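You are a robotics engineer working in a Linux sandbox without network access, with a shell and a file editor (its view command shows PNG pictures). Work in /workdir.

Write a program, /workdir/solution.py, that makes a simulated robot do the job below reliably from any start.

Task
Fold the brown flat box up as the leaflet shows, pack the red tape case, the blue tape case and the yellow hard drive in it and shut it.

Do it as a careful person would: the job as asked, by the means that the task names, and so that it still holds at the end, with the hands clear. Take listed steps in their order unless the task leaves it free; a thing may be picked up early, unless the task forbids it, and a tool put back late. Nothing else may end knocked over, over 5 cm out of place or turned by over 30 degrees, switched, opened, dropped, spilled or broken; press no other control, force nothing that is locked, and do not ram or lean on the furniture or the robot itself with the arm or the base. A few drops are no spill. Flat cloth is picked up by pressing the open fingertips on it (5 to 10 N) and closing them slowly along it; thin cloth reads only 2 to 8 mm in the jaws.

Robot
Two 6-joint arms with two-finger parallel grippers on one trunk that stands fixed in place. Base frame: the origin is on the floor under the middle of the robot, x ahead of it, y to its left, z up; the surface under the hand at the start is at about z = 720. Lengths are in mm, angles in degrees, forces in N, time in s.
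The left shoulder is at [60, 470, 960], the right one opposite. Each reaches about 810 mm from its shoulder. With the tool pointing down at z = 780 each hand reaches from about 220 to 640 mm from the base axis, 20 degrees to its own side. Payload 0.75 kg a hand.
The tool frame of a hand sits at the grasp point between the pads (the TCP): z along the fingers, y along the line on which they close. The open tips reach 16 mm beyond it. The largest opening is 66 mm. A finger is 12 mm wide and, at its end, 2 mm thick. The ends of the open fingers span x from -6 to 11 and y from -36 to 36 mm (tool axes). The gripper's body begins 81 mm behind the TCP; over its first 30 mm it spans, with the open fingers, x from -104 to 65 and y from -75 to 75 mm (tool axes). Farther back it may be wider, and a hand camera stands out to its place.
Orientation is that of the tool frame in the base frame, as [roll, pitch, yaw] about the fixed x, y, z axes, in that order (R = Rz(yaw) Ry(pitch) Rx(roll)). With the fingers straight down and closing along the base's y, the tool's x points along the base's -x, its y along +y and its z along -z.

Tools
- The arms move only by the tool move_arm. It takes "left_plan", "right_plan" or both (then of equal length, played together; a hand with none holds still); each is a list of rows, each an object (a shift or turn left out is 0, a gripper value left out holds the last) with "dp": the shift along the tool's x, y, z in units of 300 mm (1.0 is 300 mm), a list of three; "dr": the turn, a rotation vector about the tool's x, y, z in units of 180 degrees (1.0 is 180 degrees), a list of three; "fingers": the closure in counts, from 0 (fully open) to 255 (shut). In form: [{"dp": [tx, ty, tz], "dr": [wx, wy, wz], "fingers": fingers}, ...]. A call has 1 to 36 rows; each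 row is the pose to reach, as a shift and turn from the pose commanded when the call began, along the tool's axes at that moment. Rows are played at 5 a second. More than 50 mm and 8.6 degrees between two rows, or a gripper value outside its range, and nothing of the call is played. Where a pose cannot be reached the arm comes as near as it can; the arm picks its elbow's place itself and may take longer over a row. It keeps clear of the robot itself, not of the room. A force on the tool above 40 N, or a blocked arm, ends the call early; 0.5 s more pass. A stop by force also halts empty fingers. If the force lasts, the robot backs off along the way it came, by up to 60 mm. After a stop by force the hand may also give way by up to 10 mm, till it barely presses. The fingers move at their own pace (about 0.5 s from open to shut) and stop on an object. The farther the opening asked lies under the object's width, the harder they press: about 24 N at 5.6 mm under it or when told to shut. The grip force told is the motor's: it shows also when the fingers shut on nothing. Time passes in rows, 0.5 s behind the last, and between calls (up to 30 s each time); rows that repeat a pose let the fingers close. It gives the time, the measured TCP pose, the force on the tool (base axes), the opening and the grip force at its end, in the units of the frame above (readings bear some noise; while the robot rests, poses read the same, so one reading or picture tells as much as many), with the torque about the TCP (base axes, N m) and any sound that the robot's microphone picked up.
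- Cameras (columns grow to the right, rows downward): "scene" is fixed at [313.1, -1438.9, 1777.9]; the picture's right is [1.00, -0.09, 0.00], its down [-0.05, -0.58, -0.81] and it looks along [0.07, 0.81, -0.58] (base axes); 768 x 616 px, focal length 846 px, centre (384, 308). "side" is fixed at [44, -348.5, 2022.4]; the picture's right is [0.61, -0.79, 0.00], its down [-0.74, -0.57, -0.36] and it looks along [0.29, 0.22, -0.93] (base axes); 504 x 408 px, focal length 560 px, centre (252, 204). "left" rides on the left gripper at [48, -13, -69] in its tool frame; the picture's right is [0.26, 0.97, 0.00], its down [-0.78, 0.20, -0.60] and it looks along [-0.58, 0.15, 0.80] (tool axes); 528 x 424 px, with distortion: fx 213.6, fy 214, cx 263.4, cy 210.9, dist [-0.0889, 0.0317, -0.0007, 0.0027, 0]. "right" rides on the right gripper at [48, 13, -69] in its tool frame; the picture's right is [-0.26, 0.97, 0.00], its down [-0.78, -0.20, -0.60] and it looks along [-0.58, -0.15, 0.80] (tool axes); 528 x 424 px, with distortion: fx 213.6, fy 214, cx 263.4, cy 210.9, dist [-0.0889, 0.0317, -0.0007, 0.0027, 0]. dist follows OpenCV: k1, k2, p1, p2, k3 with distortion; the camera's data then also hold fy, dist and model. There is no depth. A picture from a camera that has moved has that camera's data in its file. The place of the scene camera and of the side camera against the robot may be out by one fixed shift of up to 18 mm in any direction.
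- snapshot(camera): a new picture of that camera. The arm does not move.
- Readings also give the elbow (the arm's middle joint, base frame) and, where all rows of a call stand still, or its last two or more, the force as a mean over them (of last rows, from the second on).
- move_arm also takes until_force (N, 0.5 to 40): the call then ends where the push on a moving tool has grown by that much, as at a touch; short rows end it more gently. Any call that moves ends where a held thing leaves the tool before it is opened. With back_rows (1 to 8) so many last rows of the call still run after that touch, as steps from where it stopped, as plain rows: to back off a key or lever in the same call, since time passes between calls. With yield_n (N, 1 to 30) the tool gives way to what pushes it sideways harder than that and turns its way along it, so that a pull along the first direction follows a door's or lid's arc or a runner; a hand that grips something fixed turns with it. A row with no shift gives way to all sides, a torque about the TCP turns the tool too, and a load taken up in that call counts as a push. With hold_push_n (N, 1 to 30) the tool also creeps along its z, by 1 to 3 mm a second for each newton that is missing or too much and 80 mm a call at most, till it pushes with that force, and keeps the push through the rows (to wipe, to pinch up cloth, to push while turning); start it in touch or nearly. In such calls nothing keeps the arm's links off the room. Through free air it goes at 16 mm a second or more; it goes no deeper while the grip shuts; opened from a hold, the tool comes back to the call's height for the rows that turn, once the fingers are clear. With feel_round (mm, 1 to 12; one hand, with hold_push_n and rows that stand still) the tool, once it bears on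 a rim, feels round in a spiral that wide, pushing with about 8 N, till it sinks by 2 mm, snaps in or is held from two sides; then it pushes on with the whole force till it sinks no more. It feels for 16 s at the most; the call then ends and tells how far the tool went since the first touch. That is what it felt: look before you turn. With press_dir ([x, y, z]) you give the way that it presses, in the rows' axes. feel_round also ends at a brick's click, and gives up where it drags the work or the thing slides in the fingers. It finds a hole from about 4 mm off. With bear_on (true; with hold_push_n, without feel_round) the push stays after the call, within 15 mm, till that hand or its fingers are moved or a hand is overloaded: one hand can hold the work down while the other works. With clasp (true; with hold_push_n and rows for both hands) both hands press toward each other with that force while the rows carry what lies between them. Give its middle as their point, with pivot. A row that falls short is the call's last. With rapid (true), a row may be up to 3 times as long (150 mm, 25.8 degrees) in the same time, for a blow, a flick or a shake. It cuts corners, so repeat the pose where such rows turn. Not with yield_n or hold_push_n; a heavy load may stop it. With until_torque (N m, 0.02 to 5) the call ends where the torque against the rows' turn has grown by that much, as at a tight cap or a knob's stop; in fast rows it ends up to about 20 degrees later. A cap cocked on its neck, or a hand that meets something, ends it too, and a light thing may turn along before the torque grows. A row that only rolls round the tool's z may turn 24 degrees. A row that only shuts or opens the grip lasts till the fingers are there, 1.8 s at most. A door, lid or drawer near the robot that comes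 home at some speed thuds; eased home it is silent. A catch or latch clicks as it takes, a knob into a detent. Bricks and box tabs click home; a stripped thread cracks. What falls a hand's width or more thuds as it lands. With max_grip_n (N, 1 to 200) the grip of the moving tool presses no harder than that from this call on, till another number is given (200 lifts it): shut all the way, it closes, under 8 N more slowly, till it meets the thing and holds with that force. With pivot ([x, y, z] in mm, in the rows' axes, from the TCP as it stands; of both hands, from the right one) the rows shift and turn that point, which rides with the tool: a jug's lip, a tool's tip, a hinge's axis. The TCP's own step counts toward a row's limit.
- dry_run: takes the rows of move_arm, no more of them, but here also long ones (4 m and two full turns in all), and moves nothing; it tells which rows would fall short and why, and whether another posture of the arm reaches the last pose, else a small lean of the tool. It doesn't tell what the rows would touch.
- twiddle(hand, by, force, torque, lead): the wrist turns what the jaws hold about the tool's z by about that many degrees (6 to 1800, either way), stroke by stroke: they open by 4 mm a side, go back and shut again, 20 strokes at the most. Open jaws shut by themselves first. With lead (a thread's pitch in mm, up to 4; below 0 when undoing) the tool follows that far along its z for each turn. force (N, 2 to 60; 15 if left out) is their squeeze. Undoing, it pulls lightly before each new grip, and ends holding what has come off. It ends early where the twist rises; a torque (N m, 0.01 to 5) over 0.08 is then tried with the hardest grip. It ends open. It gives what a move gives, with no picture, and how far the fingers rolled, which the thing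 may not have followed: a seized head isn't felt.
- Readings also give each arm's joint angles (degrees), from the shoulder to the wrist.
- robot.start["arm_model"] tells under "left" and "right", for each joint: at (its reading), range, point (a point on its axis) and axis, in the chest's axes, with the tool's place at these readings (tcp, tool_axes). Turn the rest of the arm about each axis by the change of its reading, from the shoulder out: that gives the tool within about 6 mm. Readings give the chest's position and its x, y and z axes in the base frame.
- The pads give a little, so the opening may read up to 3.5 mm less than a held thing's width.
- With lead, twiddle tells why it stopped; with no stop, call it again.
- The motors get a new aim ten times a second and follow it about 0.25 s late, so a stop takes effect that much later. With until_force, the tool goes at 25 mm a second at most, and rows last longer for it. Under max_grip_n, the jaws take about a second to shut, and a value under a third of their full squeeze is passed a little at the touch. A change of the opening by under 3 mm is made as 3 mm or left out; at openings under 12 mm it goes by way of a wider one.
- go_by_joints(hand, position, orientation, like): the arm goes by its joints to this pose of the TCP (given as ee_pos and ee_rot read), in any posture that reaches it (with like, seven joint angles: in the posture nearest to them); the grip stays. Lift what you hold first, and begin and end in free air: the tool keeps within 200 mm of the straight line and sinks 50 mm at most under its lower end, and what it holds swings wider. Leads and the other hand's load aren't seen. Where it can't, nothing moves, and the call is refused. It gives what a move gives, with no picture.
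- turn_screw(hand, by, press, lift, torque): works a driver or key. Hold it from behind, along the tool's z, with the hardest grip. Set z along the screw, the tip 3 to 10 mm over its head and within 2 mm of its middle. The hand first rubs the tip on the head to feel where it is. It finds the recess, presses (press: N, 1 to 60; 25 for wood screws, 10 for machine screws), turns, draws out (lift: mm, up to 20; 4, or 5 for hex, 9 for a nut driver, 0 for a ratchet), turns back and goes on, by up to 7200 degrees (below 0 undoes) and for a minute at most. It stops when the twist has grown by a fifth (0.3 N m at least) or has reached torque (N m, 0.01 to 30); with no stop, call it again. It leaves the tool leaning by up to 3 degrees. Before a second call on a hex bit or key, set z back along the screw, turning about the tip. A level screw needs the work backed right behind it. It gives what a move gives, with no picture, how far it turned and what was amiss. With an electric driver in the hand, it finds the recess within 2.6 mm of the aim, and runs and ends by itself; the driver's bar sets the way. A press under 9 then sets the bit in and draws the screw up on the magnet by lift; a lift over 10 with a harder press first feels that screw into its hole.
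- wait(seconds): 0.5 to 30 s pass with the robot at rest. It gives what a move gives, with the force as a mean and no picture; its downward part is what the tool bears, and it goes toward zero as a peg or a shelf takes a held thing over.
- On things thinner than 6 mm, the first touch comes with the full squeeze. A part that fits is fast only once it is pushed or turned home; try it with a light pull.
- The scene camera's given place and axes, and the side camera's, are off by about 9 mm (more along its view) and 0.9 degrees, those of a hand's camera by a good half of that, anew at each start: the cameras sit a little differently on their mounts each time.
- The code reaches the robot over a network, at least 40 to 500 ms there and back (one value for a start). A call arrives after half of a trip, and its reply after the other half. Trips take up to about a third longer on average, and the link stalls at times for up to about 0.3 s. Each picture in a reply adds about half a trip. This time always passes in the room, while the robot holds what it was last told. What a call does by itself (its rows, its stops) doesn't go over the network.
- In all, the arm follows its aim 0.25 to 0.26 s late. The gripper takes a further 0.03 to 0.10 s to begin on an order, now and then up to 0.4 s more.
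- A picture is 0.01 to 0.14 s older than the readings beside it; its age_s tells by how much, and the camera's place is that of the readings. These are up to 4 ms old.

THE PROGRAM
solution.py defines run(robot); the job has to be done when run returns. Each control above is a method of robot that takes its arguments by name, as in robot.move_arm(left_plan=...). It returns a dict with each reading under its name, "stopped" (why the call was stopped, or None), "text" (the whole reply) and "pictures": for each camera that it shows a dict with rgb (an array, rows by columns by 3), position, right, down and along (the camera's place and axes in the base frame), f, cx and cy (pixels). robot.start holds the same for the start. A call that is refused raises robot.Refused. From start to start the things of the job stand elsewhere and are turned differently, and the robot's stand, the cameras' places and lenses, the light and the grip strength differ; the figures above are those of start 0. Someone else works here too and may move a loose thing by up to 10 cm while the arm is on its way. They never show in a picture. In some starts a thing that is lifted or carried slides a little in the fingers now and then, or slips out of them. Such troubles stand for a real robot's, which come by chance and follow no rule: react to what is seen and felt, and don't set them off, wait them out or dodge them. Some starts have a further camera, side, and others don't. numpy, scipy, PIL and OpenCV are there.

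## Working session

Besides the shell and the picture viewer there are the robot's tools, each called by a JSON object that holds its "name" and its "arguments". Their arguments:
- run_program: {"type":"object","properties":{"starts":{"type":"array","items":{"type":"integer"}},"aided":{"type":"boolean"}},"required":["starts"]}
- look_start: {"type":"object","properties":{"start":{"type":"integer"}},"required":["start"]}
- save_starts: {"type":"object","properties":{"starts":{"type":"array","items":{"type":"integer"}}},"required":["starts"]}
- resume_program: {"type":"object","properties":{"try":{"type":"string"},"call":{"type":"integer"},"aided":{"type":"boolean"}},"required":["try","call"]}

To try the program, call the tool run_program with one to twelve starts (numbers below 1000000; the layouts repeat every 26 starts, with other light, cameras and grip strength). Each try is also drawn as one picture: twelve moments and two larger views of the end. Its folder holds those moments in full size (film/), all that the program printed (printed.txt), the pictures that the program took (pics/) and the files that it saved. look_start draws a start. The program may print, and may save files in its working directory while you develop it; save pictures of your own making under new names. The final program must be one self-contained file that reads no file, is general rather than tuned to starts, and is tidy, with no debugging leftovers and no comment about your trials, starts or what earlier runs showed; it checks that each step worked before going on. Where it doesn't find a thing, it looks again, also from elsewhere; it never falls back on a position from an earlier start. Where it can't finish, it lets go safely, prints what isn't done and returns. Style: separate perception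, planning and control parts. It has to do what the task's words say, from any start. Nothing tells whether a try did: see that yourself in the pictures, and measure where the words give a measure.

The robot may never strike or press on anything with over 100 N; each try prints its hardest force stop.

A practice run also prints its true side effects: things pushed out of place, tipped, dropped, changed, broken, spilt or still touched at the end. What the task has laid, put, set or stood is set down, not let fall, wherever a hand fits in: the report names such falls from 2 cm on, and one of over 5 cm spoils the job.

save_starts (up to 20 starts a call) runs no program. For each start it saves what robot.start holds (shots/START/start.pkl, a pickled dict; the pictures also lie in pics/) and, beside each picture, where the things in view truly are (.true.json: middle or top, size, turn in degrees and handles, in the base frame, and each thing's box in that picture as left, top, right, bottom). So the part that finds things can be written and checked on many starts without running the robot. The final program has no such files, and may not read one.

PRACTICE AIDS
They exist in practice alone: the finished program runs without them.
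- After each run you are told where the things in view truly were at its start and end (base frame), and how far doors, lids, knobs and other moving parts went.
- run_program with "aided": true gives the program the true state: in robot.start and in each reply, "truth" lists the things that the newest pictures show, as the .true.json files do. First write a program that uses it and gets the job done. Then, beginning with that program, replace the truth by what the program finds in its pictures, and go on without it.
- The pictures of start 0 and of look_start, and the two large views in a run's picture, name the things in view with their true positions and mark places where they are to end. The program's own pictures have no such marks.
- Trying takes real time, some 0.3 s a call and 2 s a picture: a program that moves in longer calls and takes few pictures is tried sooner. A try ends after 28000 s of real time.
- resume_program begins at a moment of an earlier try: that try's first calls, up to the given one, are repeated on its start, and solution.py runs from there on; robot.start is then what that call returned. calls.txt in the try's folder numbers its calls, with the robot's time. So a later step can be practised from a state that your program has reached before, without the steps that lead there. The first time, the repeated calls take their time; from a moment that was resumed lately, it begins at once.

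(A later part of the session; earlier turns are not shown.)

```bash
cd /workdir; cat src/80_fold.py src/85_pack.py src/90_run.py; cat dev/x1.py
```

```text
# ======================================================================================================
# The job
# ======================================================================================================

SQUEEZE, EDGE_PINCH = 8, 13
SETTING = 8.0       # seconds for which a crease is held bent, so that it springs back less


def spring_back(angle):
    """Where a crease comes to rest after it has been bent to this angle."""
    return max(0.62 * angle - 8, 0.0)


class Folder(Worker):
    """The folding steps of the leaflet."""

    # ---- sides, wings and the tuck flap

    def fold_flap(self, name, goal, end):
        def attempt():
            plan = self.hands.prepare(Step(list(flap_plans(name, self.scene.bend(name), end))))
            self.roll_flap(plan.side, plan.style, name, end)
            self.hands.inspect(name)

        self.until(lambda: self.scene.bend(name) >= goal, attempt, f"fold the {name} up", 9)

    def fold_sides(self):
        for name in ("right side", "left side"):
            self.fold_flap(name, 85, 160)

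    def crease_lid_flaps(self):
        """The wings and the tuck flap are bent while the lid lies flat, where a finger can hold it down."""
        for name in ("right wing", "left wing"):
            self.fold_flap(name, 87, 150)
        self.fold_flap("tuck", 45, 100)

    def roll_flap(self, side, jaws, name, end):
        arm, length, rest = self.rig.arms[side], flap_length(name), max(self.scene.bend(name), 0.0)
        start = flap_start(jaws, length, rest)
        self.hands.land(side, start.moved(self.scene.box), press=12 if rest <= FLAT else 14)
        try:
            roll = flap_roll(jaws, length, rest, start.gap - 5, end)
            if rest <= FLAT:
                self.lift_flat_flap(side, jaws, length, rest)
            else:
                self.turn_raised_flap(side, roll)
            self.angles[name] = max(spring_back(max(roll)), rest)
        except Mishap as mishap:
            print(f"the {name}: {mishap}")
        arm.wanted_gap = arm.gap
        keys = flap_release(jaws, inv(self.scene.box) @ arm.pose, min(arm.gap, OPEN))
        self.rig.follow(side, self.hands.on_box(keys), max_grip_n=200)
        self.hands.rise(side)

    def lift_flat_flap(self, side, jaws, length, rest):
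        arm = self.rig.arms[side]
        self.rig.grip(side, 0, force=EDGE_PINCH, rows=1)
        if arm.gap < length - 14:
            raise Mishap("the finger missed the edge")
        keys = self.hands.on_box(flap_roll(jaws, length, rest, arm.gap, 180).values())
        out = (self.scene.box @ jaws.crease)[:3, 0]
        shift = pose(out * ((apply(arm.pose, TIP) - apply(keys[0].pose, TIP)) @ out))
        self.scene.box, keys = shift @ self.scene.box, [key.moved(shift) for key in keys]
        self.rig.follow(side, keys[:4], turn=5, fingers=False)
        self.rig.follow(side, keys[4:], turn=5, fingers=False, max_grip_n=SQUEEZE)

    def turn_raised_flap(self, side, roll):
        tight = lambda low, high, by: self.hands.on_box([key._replace(gap=key.gap - by) for angle, key in roll.items()
                                                         if low <= angle < high])
        self.rig.follow(side, tight(0, 113, 5), turn=5, max_grip_n=SQUEEZE)
        if max(roll) >= 113:
            self.rig.follow(side, tight(113, 180, 2.5), max_grip_n=200)
            self.rig.call("wait", seconds=SETTING)

    # ---- the ears

    def ear_step(self, name):
        return Step(list(ear_plans(name, self.angles[name])), HOLDS)

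    def fold_ears(self):
        def attempt():
            plan = self.hands.prepare(*(self.ear_step(ear) for ear in ears[ears.index(name):]))
            way = lambda *span: self.hands.on_box(ear_way(name, plan.style, np.linspace(*span)))
            keys = way(self.angles[name] - 8, EAR_END, 14)
            self.rig.grip(plan.side, EAR_GAP, rows=1)
            self.rig.follow(plan.side, [keys[0].above(HOVER + 10), keys[0].above(15)], step=20)
            self.rig.follow(plan.side, keys, dwell=10)
            back = way(EAR_END, 62, 5)
            self.rig.follow(plan.side, back + [back[-1].above(HOVER + 10)], step=20)
            self.angles[name] = 78.0
            self.hands.inspect(name)

        ears = sorted(EARS, key=lambda name: "front" in name)
        for name in ears:
            self.until(lambda: self.angles[name] >= 62, attempt, f"turn the {name} in", 4)
        self.hands.let_go()

    # ---- the front

    def front_locked(self):
        return self.angles["front"] > 80 and self.scene.bend("top") > 165

    def close_front(self):
        def attempt():
            self.fold_flap("top", 56, 122)
            self.until(lambda: self.angles["front"] >= 16, self.lift_front, "lift the front wall", 3)
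            rest = self.angles["front"]
            self.roll_front(self.hands.prepare(Step(list(front_plans(rest)), REAR_HOLDS)).style, rest)
            self.hands.inspect("front", "top", "inner")

        self.until(self.front_locked, attempt, "lock the front wall", 5)

    def lift_front(self):
        top = self.scene.bend("top")
        jaws = self.hands.prepare(Step(list(front_lift_plans(top)), REAR_HOLDS), Step(list(front_plans(28)), REAR_HOLDS)).style
        keys = self.hands.on_box(front_lift(jaws, top))
        self.rig.grip("left", keys[0].gap, rows=1)
        self.rig.follow("left", [backed_off(keys[0], 60), keys[0]], step=15)
        self.rig.grip("left", 0)
        self.rig.follow("left", keys[1:] + keys[-1:] * 5 + [keys[4], backed_off(keys[3], 0)], step=8, fingers=False)
        self.rig.grip("left", 34, rows=2)
        self.rig.follow("left", [backed_off(keys[3], 50)], step=20, fingers=False)
        self.angles["front"] = 28.0
        self.hands.inspect("front", "top")

    def roll_front(self, jaws, rest):
        hands, rig, side = self.hands, self.rig, "left"
        keys, squeeze = hands.on_box(front_raise(jaws, rest) + front_roll(jaws)), Squeeze.of(jaws)
        rig.grip(side, OPEN, rows=1)
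        rig.follow(side, keys[:2], step=20)
        rig.settle(side, 2.0)
        rig.follow(side, keys[2:], step=8)
        rig.follow(side, hands.on_box(squeeze.down), step=4, dwell=2)
        rig.follow(side, hands.on_box(squeeze.shut), step=3, dwell=3)
        for _ in range(4):
            if rig.arms[side].gap > 13:
                rig.follow(side, hands.on_box(squeeze.rock), step=4, dwell=2)
        rig.follow(side, hands.on_box(squeeze.seat), step=4, dwell=2)
        rig.grip(side, 0, force=12)
        self.angles.update(front=90.0, top=85.0, inner=95.0)
        rig.follow(side, [rig.arms[side].key.above(2)])
        rig.grip(side, 30, rows=2)
        hands.rise(side, 30)

    # ---- the back wall and the lid

    def square_back_ears(self):
        def attempt():
            plan = self.hands.prepare(Step(list(ear_squaring_plans(name, self.angles[name])), HOLDS))
            way = lambda *span: self.hands.on_box(ear_squaring(name, plan.style, np.linspace(*span)))
            end = next(ends)
            keys = way(self.angles[name] - 16, end, 10)
            self.hands.land(plan.side, keys[0], within=2)
            self.rig.follow(plan.side, keys[1:])
            self.rig.settle(plan.side, 2)
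            back = way(end, 76, 6)
            self.rig.follow(plan.side, back + [back[-1].above(HOVER)], step=20)
            self.angles[name] = 92.0
            self.hands.inspect(name)

        for name in ("right back ear", "left back ear"):
            ends = iter(SQUARE_END + np.array([0, 5, 8]))
            self.until(lambda: self.angles[name] >= 85, attempt, f"square the {name}", 3)

    def raise_lid(self):
        def attempt():
            rest = self.angles["back"]
            plan = self.hands.prepare(Step(list(lid_lift_plans(rest)), HOLDS))
            side, end = plan.side, plan.style[3]
            way = lambda *span: self.hands.on_box(lid_lift(plan.style, np.linspace(*span)))
            first = way(rest, rest, 1)[0]._replace(push=NO_PUSH)
            self.rig.grip(side, first.gap, rows=1)
            self.rig.follow(side, [backed_off(first, HOVER), first], step=20)
            self.rig.grip(side, 0, force=16)
            self.rig.follow(side, way(rest, end, 12)[1:], step=20, fingers=False, dwell=10)
            back = [key._replace(push=NO_PUSH) for key in way(end, spring_back(end), 5)]
            self.rig.follow(side, back, step=20, fingers=False)
            self.rig.grip(side, first.gap, rows=2)
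            self.rig.follow(side, [backed_off(back[-1], 45)], step=20)
            self.angles["back"] = spring_back(end)
            self.hands.inspect("back", "lid")

        self.until(lambda: self.angles["back"] > 25, attempt, "raise the back wall", 3)
        self.hands.let_go()

    def lid_turn(self):
        return self.angles["back"] + self.angles["lid"]

    def shut(self):
        attempt = lambda: self.press_lid() if self.lid_turn() > AJAR + 4 else self.lower_lid()
        self.until(lambda: self.lid_turn() > 176, attempt, "shut the lid", 5)

    def lower_lid(self):
        hands, rig, rest, right = self.hands, self.rig, self.lid_turn(), self.rig.arms["right"]
        jaws = hands.prepare(Step(list(lid_sweep_plans(rest)), list(stop_plans(self.angles["tuck"])))).style
        way = lambda *span: hands.on_box(lid_sweep(jaws, np.linspace(*span)))
        keys, plan, stop = way(rest - 22, 142, 16), hands.hold, rig.arms["left"].key.above(0)
        rig.grip("right", 0, rows=1)
        rig.follow("right", [backed_off(keys[0], 110), keys[0].above(0), *keys[1:]], step=15)
        hands.hold = None
        rig.follow("left", [stop, stop.above(4), backed_off(stop.above(4), 70)], step=20)
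        aim = AJAR - 6
        for _ in range(4):
            rig.follow("right", way(aim, aim, 1), step=4)
            turn = turn_under(jaws, inv(self.scene.box) @ right.pose, right.gap)
            if AJAR - 7 < turn < AJAR + 2:
                break
            aim += AJAR - 3 - turn
        self.angles.update(back=90.0, lid=turn - 90)
        print("turn", turn)
        self.eyes.study_box(self.eyes.views_of(apply(self.scene.box, middle_of(self.scene, ["tuck"]))), ("lid", "tuck"))
        self.tuck_in(plan.style, jaws)

    def tuck_in(self, jaws, sweeping):
        """The left hand bends the tuck flap in against the right one, and takes the lid down with it."""
        rig, rest, turn, box = self.rig, self.angles["tuck"], self.lid_turn(), self.scene.box
        left, right, across, extra = rig.arms["left"], rig.arms["right"], box[:3, 1], 0.0
        backstop = right.key

        def push(*keys, **options):
            keys = [key.moved(pose(across * extra) @ box) for key in keys]
            stops = [backstop._replace(push=-across * (key.push @ across) - 3 * UP) for key in keys]
            rig.follow_both({"left": keys, "right": stops}, step=5, **options)

        clear = on_tuck(jaws, turn, rest - 30, 16).moved(box)
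        rig.grip("left", clear.gap, rows=1)
        rig.follow("left", [backed_off(clear, 30), clear], step=20)
        rig.settle("left", 2.5)
        push(on_tuck(jaws, turn, rest, 16), on_tuck(jaws, turn, (rest + TUCK_IN) / 2, 16, (-9, -3)),
             on_tuck(jaws, AJAR, TUCK_IN, 0, (-11, -3)), dwell=2)
        for _ in range(3):
            short = (right.miss - left.miss) @ across - extra
            print("short", short)
            if short < 2.5:
                break
            extra += short
            push(on_tuck(jaws, AJAR, TUCK_IN, 0, (-11, -3)))
        for _ in range(3):
            push(on_tuck(jaws, TUCKED, TUCK_IN, 0, (-11, -6)))
            if left.miss[2] < 7:
                break
            extra += 4
            push(on_tuck(jaws, AJAR, TUCK_IN, 0, (-11, -3)))
        key, home = left.key.above(0), on_shut_lid(jaws).moved(box)
        behind = self.hands.on_box(lid_sweep(sweeping, [TUCKED - 3]))[0]
        rig.follow_both({"left": [key.above(2), backed_off(key.above(2), 34)], "right": [backstop.above(0), behind]})
        rig.grip("left", 0)
        rig.follow("left", [home.above(42), home.above(24)], step=20)
        rig.follow("left", [home.above(12).pressing(6), home.pressing(12)], step=5)
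        rig.call("wait", seconds=30)
        rig.follow("right", [right.key.above(0), backed_off(right.key, 45)])
        self.release_lid("left")

    def release_lid(self, side):
        self.hands.rise(side)
        self.angles.update(back=88.0, lid=91.0, tuck=88.0)
        self.hands.inspect("back", "lid", "tuck")

    def press_lid(self):
        plan = self.hands.prepare(Step(list(lid_press_plans())))
        key = self.hands.on_box(plan.keys)[-1]
        self.rig.grip(plan.side, 0, rows=1)
        self.rig.follow(plan.side, [key.above(HOVER + 25), key.above(35)], step=20)
        self.rig.follow(plan.side, [key.above(20).pressing(6), key.pressing(14)], step=5)
        self.rig.call("wait", seconds=20)
        self.release_lid(plan.side)


HOLDS = list(hold_plans([(0, 0), (0, -40), (0, 45), (45, 0), (-45, 0), (50, -35), (-50, -35)]))
REAR_HOLDS = list(hold_plans([(0, 30), (0, 48), (40, 40), (-40, 40)], ["right"]))
class Packer(Worker):
    """Lays the three items side by side on the floor of the box."""

    def pack(self):
        *cases, drive = ITEM_SIZES
        for name, x in zip(cases, SLOTS):
            self.until(lambda: self.lies_in_box(name) and self.corners(name)[:, 0].dot([x] * 4) > 140 * abs(x),
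                       lambda: self.bring(name, x), f"pack the {name}", 6)
        self.until(lambda: self.lies_in_box(drive), lambda: self.bring_between(drive, cases), f"pack the {drive}", 6)

    def corners(self, name):
        """The corners of an item's underside, in the box's frame."""
        length, width, _ = ITEM_SIZES[name]
        return apply(inv(self.scene.box) @ self.scene.items[name], grid((-0.5, 0.5), (-0.5, 0.5), [0]) * [length, width, 0])

    def lies_in_box(self, name):
        corners = self.corners(name)
        lengthwise = np.ptp(corners[:, 0]) < ITEM_SIZES[name][1] + 22
        return lengthwise and (np.abs(corners - [0, PACKED_Y, CARD]) < [95, 66, 5]).all()

    def lane(self, cases):
        """The middle and the width of the free strip between the tape cases."""
        high, low = self.corners(cases[0])[:, 0].min(), self.corners(cases[1])[:, 0].max()
        return (high + low) / 2, high - low

    def bring_between(self, name, cases):
        if self.lane(cases)[1] < SPREAD + 2 and name not in self.scene.packed:
            self.spread()
        self.bring(name, self.lane(cases)[0])

    def spread(self):
        plan = self.hands.prepare(Step(list(spread_plans())))
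        self.hands.land(plan.side, self.hands.on_box(plan.keys)[-1]._replace(gap=0.0))
        for gap in (30, 44, SPREAD):
            self.rig.grip(plan.side, gap, rows=2)
        self.hands.rise(plan.side, 44)
        for name in list(self.scene.packed):
            self.hands.find_item(name)

    def bring(self, name, x):
        hands, rig, scene, width = self.hands, self.rig, self.scene, ITEM_SIZES[name][1]
        goal = lying([x, PACKED_Y, 90], CARD)
        plan = hands.prepare(Step(lambda there: list(carry_plans(there, name, goal)), item=name))
        side, (grip, turn), arm = plan.side, plan.style, rig.arms[plan.side]
        turn += wrap(place_of(scene.box @ goal)[2] - place_of(scene.items[name])[2] - turn, 180)
        way = [Key(T @ grip, 0.0) for T in carrying_way(scene.items[name], scene.box @ goal, turn)]
        hands.land(side, way[0]._replace(gap=OPEN))
        rig.grip(side, 0, rows=4)
        self.check_hold(arm, name)
        rig.follow(side, way[1:-1], step=14, fingers=False, carrying=True)
        self.check_hold(arm, name)
        self.eyes.check_box(self.eyes.views_of(scene.box[:3, 3]))
        end = scene.box @ goal @ pose(R=rz(180 * round((place_of(way[-1].pose @ inv(grip))[2] - place_of(scene.box @ goal)[2]) / 180)))
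        key = Key(end @ grip, 0.0)
        rig.follow(side, [key.above(56), key.above(22)], fingers=False, carrying=True)
        rig.settle(side, 1.5)
        rig.follow(side, [key.above(6), key.pressing(2)], step=6, fingers=False, carrying=True)
        scene.items[name] = end
        rig.grip(side, width + 7)
        hands.rise(side, height=HOVER + 10)
        hands.find_item(name)

    @staticmethod
    def check_hold(arm, name):
        if abs(arm.gap - ITEM_SIZES[name][1] + 1.5) > 5:
            raise Mishap(f"the {name} is not in the hand")
def job(hands):
    """The steps of the job, in their order."""
    folder = Folder(hands)
    return {"look round": Surveyor(hands).survey, "fold the sides up": folder.fold_sides,
            "turn the ears in": folder.fold_ears, "lock the front wall": folder.close_front,
            "bend the lid's flaps": folder.crease_lid_flaps, "square the back ears": folder.square_back_ears,
            "raise the back wall": folder.raise_lid, "pack the box": Packer(hands).pack, "shut the box": folder.shut}


def run(robot):
    rig, scene = Rig(robot), Scene()
    hands = Hands(rig, Eyes(rig, scene, robot.start), scene)
    steps = job(hands)
    try:
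        for what, step in list(steps.items()):
            step()
            del steps[what]
        print("The box is folded, packed and shut.")
    except (Stuck, Mishap) as trouble:
        print(f"Stopped: {trouble}. Not done: {', '.join(steps)}.")
    hands.retire()
from harness import *
def trial(hands,name,F,a=13.5,bias=0,stops=(45,),press=19,inward=7,pitch=4.7,F0=13,under=4):
    rig,S=hands.rig,hands.scene;L=flap_length(name)
    plan=hands.prepare(Step(list(flap_plans(name,0,60))));side,jaws=plan.side,plan.style;arm=rig.arms[side];flip=jaws.flip
    start=jaws.between((-a,CARD),(L+5,-bias))
    hands.land(side,start.moved(S.box),press=9);B0=rig.true_box()
    def st():
        B=rig.true_box();T=inv(B@jaws.crease)@arm.pose;i,o=apply(T,TIP+np.outer([-1,1],[0,flip*arm.gap/2,0]));t=rig.true_angles()[name]+rig.true_angles()['inner']*(name=='top');p=o[[0,2]]-[0,1.5]
        return '[%.1f h%.1f g%.0f z%.0f a%.0f]'%(L-arm.gap,p@heading(t+90)+1.5,rig.last[side+'_grasp_force'],arm.force[2],t)
    print('==',name,side[0],jaws.lean,'F',F,'in',inward,st(),end=' ')
    rig.grip(side,0,force=F0,rows=1);print(st(),end=' ')
    if arm.gap>L-5:
      inner=np.array([L-arm.gap,CARD]);key=lambda t:jaws.between(inner,on_flap(L,t))._replace(push=jaws.crease[:3,:3]@[-inward,0,-press]).moved(S.box)
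      out=(S.box@jaws.crease)[:3,0];shift=pose(out*((apply(arm.pose,TIP)-apply(key(0).pose,TIP))@out));last=0;S.box=shift@S.box
      for t in stops:
        if last==stops[0]: arm.wanted_gap=arm.gap-under
        rig.follow(side,[key(u) for u in np.linspace(last,t,int(np.ceil((t-last)/pitch))+1)[last>0:]],turn=9,fingers=False,max_grip_n=F if last else F0);last=t;print(t,st(),end=' ')
        if arm.gap<L-5.5: break
    arm.wanted_gap=arm.gap
    if arm.gap>14: rig.follow(side,hands.on_box(flap_release(jaws,inv(S.box)@arm.pose,arm.gap)),max_grip_n=200)
    hands.rise(side);hands.eyes.views_of(S.box[:3,3]+[0,0,2000]);hands.eyes.check_box([]);print('rest %.0f'%S.bend(name))
def series(hands,**kw):
    hands.eyes.fixed=['scene']
    for n in ('right side','left side','tuck','left wing','right wing','top'):
        try: trial(hands,n,**kw)
        except Mishap as e: print(n,str(e)[:80]);hands.come_free()
```

```bash
cd /workdir; cat src/40_views.py src/42_shapes.py
```

```text
# ======================================================================================================
# Perception: pictures, and two ways to find a known shape in them
# ======================================================================================================

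def ramp(x, low, high):
    return np.clip((x - low) / (high - low), 0, 1)


class View:
    """A picture freed of distortion, the pose of its camera, and maps (0 to 1) of what its pixels look like."""

    def __init__(self, name, picture, camera, grey):
        self.name, self.camera = name, camera
        self.slack = np.repeat([0.8, 0.2] if name in SIDES else [0.3, 0.02], 3)     # how well that pose is known
        distortion, self.centre = np.array(picture.get("dist", np.zeros(5))), np.array([picture["cx"], picture["cy"]]) - 0.5
        self.focal = picture["f"] * (0.94 if distortion.any() else 1.0)
        lens = lambda fx, fy: np.array([[fx, 0, self.centre[0]], [0, fy, self.centre[1]], [0, 0, 1]])
        rgba = np.dstack([picture["rgb"], np.ones(picture["rgb"].shape[:2])]).astype("f4")
        rgba = cv2.undistort(rgba, lens(picture["f"], picture.get("fy", picture["f"])), distortion, None, lens(self.focal, self.focal))
        red, green, blue, filled = cv2.split(cv2.GaussianBlur(rgba, (0, 0), 0.8))
        self.known = cv2.erode((filled > 0.99).astype("f4"), np.ones((5, 5)), borderValue=0)
        self.light, self.lit = 0.6 * red + 0.4 * green, ramp(np.maximum(red, blue), 22, 45)
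        self.tint = np.log(np.dstack([(red + 6) / (green + 6), (green + 6) / (blue + 6)])) - np.float32(grey)
        x, y = cv2.split(self.tint)
        self.colours = {"red": ramp(x - 1.2 * np.abs(y), 0.12, 0.35) * self.lit,
                        "blue": ramp(-x - y, 0.16, 0.4) * ramp(-y, 0.05, 0.15) * self.lit,
                        "yellow": ramp(y - 1.6 * np.abs(x), 0.22, 0.42) * self.lit}
        self.card = ramp(0.5 * x + 0.87 * y, 0.07, 0.17) * ramp(y - 0.35 * x, 0, 0.08) * (1 - self.colours["yellow"]) * self.lit
        level = np.percentile(self.light[self.card > 0.8], 70) if (self.card > 0.8).sum() > 500 else 190.0
        self.white = ramp(self.light / level, 0.75, 0.95) * ramp(np.hypot(x, y), 0.16, 0.1)
        self.foreign = cv2.dilate(np.max([self.white, *self.colours.values()], 0), np.ones((3, 3)))
        self.hide([], 0)

    def pixels(self, local):
        """Where points, given in the camera's frame, lie in the picture."""
        return local[..., :2] * (self.focal / np.maximum(local[..., 2:], 1e-3)) + self.centre

    def project(self, points):
        return self.pixels(apply(inv(self.camera), points))

    def sample(self, image, pixels):
        """The values of a map at some pixels; zero outside the picture."""
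        rows = np.clip(pixels, -9, 9999).astype("f4").reshape(len(pixels), -1, 2) if pixels.size else None
        return np.zeros(pixels.shape[:-1]) if rows is None else cv2.remap(image, rows, None, cv2.INTER_LINEAR).reshape(pixels.shape[:-1])

    def hide(self, solids, margin):
        """Marks as unknown what lies behind the convex hulls of some sets of points, with a margin in pixels."""
        free = np.ones(self.known.shape, "u1")
        for points in solids:
            local = apply(inv(self.camera), points)
            front, behind = local[local[:, 2] > 8][:, None], local[local[:, 2] <= 8]
            if len(front):
                cuts = front + (behind - front) * (front[..., 2:] - 8) / (front[..., 2:] - behind[:, 2:])
                pixels = self.pixels(np.vstack([front[:, 0], cuts.reshape(-1, 3)]))
                cv2.fillConvexPoly(free, cv2.convexHull(pixels.round().astype("i4")), 0)
        self.known = self.known * cv2.erode(free, cv2.getStructuringElement(cv2.MORPH_ELLIPSE, (2 * margin + 1,) * 2))
        self.plain = self.known * ramp(self.foreign, 0.8, 0.5)      # either the box or what it stands on
        self.bare = self.plain * (self.lit - self.card)

    def slopes(self, image, pixels, normals, offsets):
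        """How a map falls across some edges, at several distances from them; and its mean there."""
        across = np.concatenate([offsets[:1] - [1, 0.5], offsets, offsets[-1:] + [0.5, 1]])
        places = pixels[:, None] + across[:, None] * normals[:, None]
        along = 2 * normals[:, None, ::-1] * [1, -1]
        profile = sum(self.sample(image, places + k * along) for k in (-1, 0, 1)) / 3
        return profile[:, :-4] - profile[:, 4:], (profile[:, :-4] + profile[:, 4:]) / 2


class Probe(NamedTuple):
    """Points that ride on a thing, and the map of a view that tells how well each pixel suits them."""
    view: View
    points: np.ndarray
    suits: np.ndarray


def search(probes, middle, spans, steps):
    """The level place (x, y, yaw) near a middle at which the probes collect the most, and how much that is."""
    xs, ys, yaws = (m + np.arange(-(span // step), span // step + 1) * step for m, span, step in zip(middle, spans, steps))
    shifts, total = grid(xs, ys, [TABLE]), np.zeros((len(yaws), len(xs) * len(ys)))
    for view, points, suits in probes:
        moved = apply(inv(view.camera), shifts)[:, None].astype("f4")
        for row, yaw in zip(total, yaws if len(points) else ()):
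            row += view.sample(suits, view.pixels(moved + (points @ rz(yaw).T @ view.camera[:3, :3]).astype("f4"))).sum(1)
    turn, shift = np.unravel_index(total.argmax(), total.shape)
    return np.array([*shifts[shift, :2], yaws[turn]]), total.max()


class Edges(NamedTuple):
    """The points of a thing's edges that a camera sees, in the frames of the thing's parts.

    Each has three places: on the edge, a little farther along it with the outside to the right, and across the rim.
    """
    part: np.ndarray
    places: np.ndarray

    def at(self, poses):
        T = poses[self.part]
        return self.places @ T[:, :3, :3].transpose(0, 2, 1) + T[:, None, :3, 3]

    def drawn(self, view, poses):
        """In a picture: their pixels, their outward normals, their lengths, and the widths of their rims."""
        pixels, onward, beyond = view.project(self.at(poses)).transpose(1, 0, 2)
        lengths = np.linalg.norm(onward - pixels, axis=1) + 1e-9
        normals = (onward - pixels)[:, ::-1] * [-1, 1] / lengths[:, None]
        return pixels, normals, lengths, np.maximum(((beyond - pixels) * normals).sum(1), 0)


class Fit(NamedTuple):
    x: np.ndarray
    cameras: list               # the corrected pose of each view's camera
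    information: np.ndarray     # of the pictures, on x and then on each camera's six numbers
    spread: np.ndarray          # how well x is known
    found: int                  # edge points that agree with the pictures
    sought: int


def match(shape, view, x, reach):
    """The visible edges of a shape, and for each the edge of the picture that lies within a reach (mm) of it."""
    poses = shape.poses(x)
    edges = shape.edges(poses, view)
    pixels, normals, lengths, rims = edges.drawn(view, poses)
    scale = view.focal / np.maximum(apply(inv(view.camera), edges.at(poses)[:, 0])[:, 2], 30)
    reaches = np.clip(reach * scale, 2.0, 30.0)
    offsets = np.arange(-np.ceil(reaches.max(initial=2)), np.ceil(reaches.max(initial=2)) + 0.1, 0.5)
    strength = shape.strength(view, pixels, normals, rims, offsets)
    rows, best = np.arange(len(pixels)), (strength * ramp(np.abs(offsets) / reaches[:, None], 1.6, 0.4)).argmax(1)
    before, peak, after = (strength[rows, np.clip(best + k, 0, len(offsets) - 1)] for k in (-1, 0, 1))
    offset = offsets[best] + np.clip((before - after) / np.minimum(before - 2 * peak + after, -1e-6), -2, 2) / 4
    noise = np.hypot(np.hypot(0.3, 0.35 * scale), (reaches - 2) / 4)
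    return edges, pixels + offset[:, None] * normals, normals, ramp(peak, 0.25, 1) * np.minimum(lengths / 3, 1), noise


def fit(shape, views, x, spread, reaches):
    """Moves the numbers x of a shape, and each camera a little, until the shape's edges lie on those in the views."""
    count, views = len(x), [copy.copy(view) for view in views]
    given, prior = [view.camera for view in views], np.concatenate([spread] + [view.slack for view in views]) ** -2.0
    change = np.zeros(len(prior))
    for reach in reaches:
        matches = [match(shape, view, x + change[:count], reach) for view in views]
        for _ in range(3):
            here, *nudged = (shape.poses(x + change[:count] + step) for step in np.vstack([np.zeros(count), np.eye(count) * 0.01]))
            H, pull, found = np.zeros((len(prior), len(prior))), prior * change, 0
            for index, (view, (edges, aims, normals, weights, noise)) in enumerate(zip(views, matches)):
                points, J = edges.at(here)[:, 0], np.zeros((len(aims), len(prior)))
                local = apply(inv(view.camera), points)
                error = ((view.pixels(local) - aims) * normals).sum(1) / noise
                slope = np.column_stack([normals, -(normals * local[:, :2]).sum(1) / local[:, 2]]) * (view.focal / local[:, 2] / noise)[:, None]
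                for column, poses in enumerate(nudged):
                    J[:, column] = ((edges.at(poses)[:, 0] - points) @ view.camera[:3, :3] * slope).sum(1) / 0.01
                J[:, count + 6 * index:][:, :6] = -np.hstack([slope, np.radians(np.cross(local, slope))])
                share = weights / (1 + (error / 1.5) ** 2) / 8      # neighbouring points err together
                H, pull = H + J.T @ (J * share[:, None]), pull + J.T @ (share * error)
                found += int(((np.abs(error) < 2.5) & (weights > 0.2)).sum())
            change -= np.linalg.solve(H + np.diag(prior), pull)
            for view, camera, shift in zip(views, given, change[count:].reshape(-1, 6)):
                view.camera = camera @ shift_of(shift)
    return Fit(x + change[:count], [view.camera for view in views], H, np.diag(np.linalg.inv(H + np.diag(prior)))[:count] ** 0.5,
               found, sum(len(aims) for _, aims, *_ in matches))
# ======================================================================================================
# Perception: how the box and the other things look
# ======================================================================================================

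NAMES = list(PANELS)
CHART_CORNER = np.array([-160, -190])


def _chart():
    """For each square millimetre of the flat blank, the index of its panel, or -1."""
    cells = grid(range(320), range(510), [0])[:, :2] + CHART_CORNER + 0.5
    return np.max([np.where(inside(PANELS[name].outline, cells), index, -1) for index, name in enumerate(NAMES)], 0).reshape(320, 510)


CHART = _chart()


def panel_at(points):
    cells = np.clip(points[..., :2] - CHART_CORNER, 0, np.array(CHART.shape) - 1).astype(int)
    return CHART[cells[..., 0], cells[..., 1]]


def along_outline(outline, pitch):
    """Points along a polygon, and its direction there."""
    legs = [(a, b, int(np.linalg.norm(b - a) / pitch)) for a, b in zip(outline, np.roll(outline, -1, 0))]
    return np.array([[a + (b - a) * (i + 0.5) / n, unit(b - a)] for a, b, n in legs for i in range(n)]).transpose(1, 0, 2)


def _panel_rims():
    """Points round every panel: its index, the place, the direction, and the panel whose crease it lies on or 0."""
    rims = []
    for index, name in enumerate(NAMES):
        for point, way in zip(*along_outline(PANELS[name].outline, 6)):
            other = panel_at(point + 1.3 * way[::-1] * [1, -1])
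            crease = other if PANELS[NAMES[other]].parent == name else index * (PANELS[name].parent == NAMES[other])
            rims.append((index, [*point, 0], [*way, 0], crease * (other >= 0)))
    return [np.array(column) for column in zip(*rims)]


RIM_PANEL, RIM_POINTS, RIM_WAYS, RIM_CREASE = _panel_rims()
RIM_OUT = np.cross(RIM_WAYS, UP)
FACE_POINTS = np.array([point for point in grid(np.arange(-137, 138, 9.8), np.arange(-161, 295, 9.8), [CARD / 2])
                        if len(set(panel_at(point + grid((-2.5, 2.5), (-2.5, 2.5), [0])))) == 1 and panel_at(point) >= 0])
FACE_PANEL = panel_at(FACE_POINTS)


def on_panels(poses, panels, points):
    return np.einsum("nij,nj->ni", poses[panels, :3, :3], points) + poses[panels, :3, 3]


def behind_card(poses, eye, points, farthest=0.999):
    """For each point, whether the line of sight to it passes through a panel."""
    eyes = np.einsum("pji,pj->pi", poses[:, :3, :3], eye - poses[:, :3, 3])[:, None]
    rays = (points - eye) @ poses[:, :3, :3]
    share = (CARD / 2 - eyes[..., 2]) / np.where(rays[..., 2] == 0, 1e-9, rays[..., 2])
    return ((panel_at(eyes + share[..., None] * rays) == np.arange(len(poses))[:, None]) & (share > 0) & (share < farthest)).any(0)


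class BoxShape:
    """The box in pictures. Its numbers are its place and the angles of its creases."""

    def __init__(self, trusted=NAMES):
        self.trusted = np.isin(RIM_PANEL, [NAMES.index(name) for name in trusted])

    @staticmethod
    def numbers(scene):
        return np.array([*place_of(scene.box), *(scene.angles[name] for name in CREASES)])

    @staticmethod
    def poses(x):
        return lying(x[:3]) @ np.array(list(panel_poses(dict(zip(CREASES, x[3:]))).values()))

    def edges(self, poses, view):
        """The edges of the faces that are turned to the camera. A crease shows as an edge once it is bent."""
        eye, parents = view.camera[:3, 3], [NAMES.index(PANELS[name].parent or name) for name in NAMES]
        bends = np.degrees(np.arccos(np.clip((poses[:, :3, 2] * poses[parents, :3, 2]).sum(1), -1, 1)))[RIM_CREASE]
        upper = (((eye - poses[:, :3, 3]) * poses[:, :3, 2]).sum(1) > CARD / 2)[RIM_PANEL, None]
        near = RIM_POINTS + UP * CARD * upper - RIM_OUT * np.minimum(bends, 90)[:, None] / 60 * np.where(upper, 1, -0.5)
        beyond = near - UP * CARD * np.where(upper, 1, -1) * (RIM_CREASE == 0)[:, None]
        chosen = np.flatnonzero(self.trusted & ((RIM_CREASE == 0) | (bends > 25)))
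        points = on_panels(poses, RIM_PANEL[chosen], (near - RIM_OUT)[chosen])
        shown = view.sample(view.plain, view.project(points)) > 0.9
        chosen = chosen[shown][~behind_card(poses, eye, points[shown])]
        return Edges(RIM_PANEL[chosen], np.stack([near, near + RIM_WAYS * np.where(upper, 3, -3), beyond], 1)[chosen])

    @staticmethod
    def strength(view, pixels, normals, rims, offsets):
        """The rim of corrugated card is dark: the light falls at its inner side, and may rise again at its outer one."""
        fall, inner = view.slopes(view.light, pixels, normals, offsets)
        drop, outer = view.slopes(view.light, pixels + rims[:, None] * normals, normals, offsets)
        return (np.maximum(fall, 0) + np.maximum(-drop, 0)) / ((inner + outer).mean(1, keepdims=True) / 2 + 15) / 0.16

    def agreement(self, x, views):
        """How strongly the views speak for the trusted panels being as x has them."""
        poses, total = self.poses(x), 0.0
        chosen = np.isin(FACE_PANEL, RIM_PANEL[self.trusted])
        faces = on_panels(poses, FACE_PANEL[chosen], FACE_POINTS[chosen])
        for view in views:
            pixels, normals, lengths, rims = self.edges(poses, view).drawn(view, poses)
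            strength = self.strength(view, pixels, normals, rims, np.arange(-1, 1.1, 0.5) if view.name in SIDES else np.arange(-0.5, 0.6, 0.5))
            _, cell, sharing = np.unique((pixels // 3) @ [1, 4096], return_inverse=True, return_counts=True)
            total += (ramp(strength.max(1), 0.2, 1) - 0.4) @ (np.minimum(lengths / 2, 1) / sharing[cell])
            total -= 0.7 * view.sample(view.bare, view.project(faces)).sum()
        return total

    def probes(self, x, views, margin):
        """Points on the card have to look like card, and those beside its outline must not."""
        poses, home, probes = self.poses(x), inv(lying(x[:3])), []
        rim = np.flatnonzero(self.trusted)[::3]
        inner, outer = (on_panels(poses, RIM_PANEL[rim], (RIM_POINTS + UP * CARD / 2 + RIM_OUT * out)[rim]) for out in (-margin, margin))
        for view in views:
            within, beside = (behind_card(poses, view.camera[:3, 3], points, np.inf) for points in (inner, outer))
            probes += [Probe(view, apply(home, inner[within & ~beside]), view.card * view.plain - view.bare),
                       Probe(view, apply(home, inner[within & beside][::3]), -2 * view.bare),
                       Probe(view, apply(home, outer[~beside]), -view.card * view.plain)]
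        return probes


def find_box(shape, views, x, spans):
    """The numbers of the box after a search for its place, within some spans of where x has it, and their score."""
    place, _ = search(shape.probes(x, views, 9), x[:3], spans, (9, 9, 4))
    x = np.concatenate([place, x[3:]])
    place, total = search(shape.probes(x, views, 3.5), place, (9, 9, 5), (3, 3, 1.25))
    return np.concatenate([place, x[3:]]), total


def plate_probes(view, outline, lay, margin, face, beside):
    """Probes for a flat face: points within its outline and points beside it, laid in place by a pose."""
    points, ways = (np.pad(part, ((0, 0), (0, 1))) for part in along_outline(outline, outline.max() / 5))
    out = np.cross(ways, UP) * margin
    return [Probe(view, apply(lay, np.vstack([points - out, points[::2] * 0.5])), face * view.known),
            Probe(view, apply(lay, points + out), beside * view.known)]


def rectangle(length, width):
    return np.array([[1, -1], [1, 1], [-1, 1], [-1, -1]]) * [length / 2, width / 2]


class ItemShape:
    """An item in pictures. Its numbers are its place, the height of its underside, and two tilts."""

    def __init__(self, name, panels):
        self.colour, self.size, self.panels = name.split()[0], np.array(ITEM_SIZES[name]), panels
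        self.top = grid(np.linspace(-0.45, 0.45, 9), np.linspace(-0.45, 0.45, 7), [1]) * self.size

    @staticmethod
    def poses(x):
        return (lying(x[:3], x[3]) @ pose(R=ry(x[4]) @ rx(x[5])))[None]

    def look(self, view):
        return np.maximum(view.colours[self.colour], view.white)

    def edges(self, poses, view):
        """Its outline against what lies behind: the foot of the sides that face the camera, the top of the others."""
        points, ways = (np.pad(part, ((0, 0), (0, 1))) for part in along_outline(rectangle(*self.size[:2]), 4))
        eye = view.camera[:3, 3]
        averted = ((apply(inv(poses[0]), eye) - points) * np.cross(ways, UP)).sum(1) < 0
        points = points + UP * self.size[2] * averted[:, None]
        there = apply(poses[0], points)
        chosen = (view.sample(view.known, view.project(there)) > 0.9) & ~behind_card(self.panels, eye, there)
        return Edges(np.zeros(chosen.sum(), int), np.stack([points, points + 3 * ways, points], 1)[chosen])

    def strength(self, view, pixels, normals, rims, offsets):
        return view.slopes(self.look(view), pixels, normals, offsets)[0] / 0.45

    def probes(self, views, margin):
        probes = []
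        for view in views:
            colour = view.colours[self.colour]
            face = colour + 0.3 * view.white - 0.6 * view.lit * (1 - self.look(view))
            probes += plate_probes(view, rectangle(*self.size[:2]), pose(UP * 22), margin, face, -colour)
        return probes


LEAFLET = (420.0, 297.0)
LEAFLET_LAY = pose(R=rx(60)) @ pose([0, LEAFLET[1] / 2, 0])     # it leans back from its lower edge, toward +y


def find_leaflet(views, near):
    """The block of the bright leaflet that stands on the table; None if no view shows it."""
    def probes(margin):
        return [probe for view in views for bright in [view.light * (1 - 0.5 * view.card) / 255]
                for probe in plate_probes(view, rectangle(*LEAFLET), LEAFLET_LAY, margin, bright - 0.3, 0.3 - np.maximum(bright, 0.3))]

    place, _ = search(probes(25), [near[0] + 150, near[1], -90], (260, 400, 100), (20, 20, 10))
    place, _ = search(probes(10), place, (24, 24, 10), (6, 6, 2))
    place, total = search(probes(4), place, (6, 6, 2), (2, 2, 0.7))
    half = np.array([LEAFLET[0] / 2 + 4, LEAFLET[1] / 2 + 4, 20])
    return Block(lying(place) @ LEAFLET_LAY @ pose([0, 0, 3 - half[2]]), half) if total > 4 else None


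def find_clutter(views, panels):
    """Whatever lies on the grey table beside the box, as the views show it in the main."""
    xs, ys = np.arange(TABLE_EDGE + 30, 820, Clutter.PITCH), np.arange(-760, 560, Clutter.PITCH)
    cells, votes, voters = grid(xs, ys, [TABLE + 6]).reshape(len(xs), len(ys), 3), 0.0, 1e-9
    for view in map(copy.copy, views):
        view.hide([block.corners for block in panels], 4)
        marked = np.maximum(ramp(np.linalg.norm(view.tint, axis=2), 0.17, 0.27) * view.lit, view.white)
        pixels, local = view.project(cells), apply(inv(view.camera), cells)
        weight = view.sample(view.known, pixels) * np.minimum(view.focal * (view.camera[2, 3] - TABLE) / (local ** 2).sum(2), 0.6) ** 2
        votes, voters = votes + weight * cv2.dilate(view.sample(marked, pixels), np.ones((3, 3))), voters + weight
    taken = cv2.morphologyEx((votes > 0.45 * np.maximum(voters, 0.03)).astype("u1"), cv2.MORPH_CLOSE, np.ones((5, 5)))
    filled = np.zeros_like(taken)
    for outline in cv2.findContours(taken, cv2.RETR_EXTERNAL, cv2.CHAIN_APPROX_SIMPLE)[0]:
        if cv2.contourArea(outline) > 12:
            cv2.fillConvexPoly(filled, cv2.convexHull(outline), 1)
    return Clutter(np.array([xs[0], ys[0]]), cv2.distanceTransform(1 - filled, cv2.DIST_L2, 5) * Clutter.PITCH)
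```

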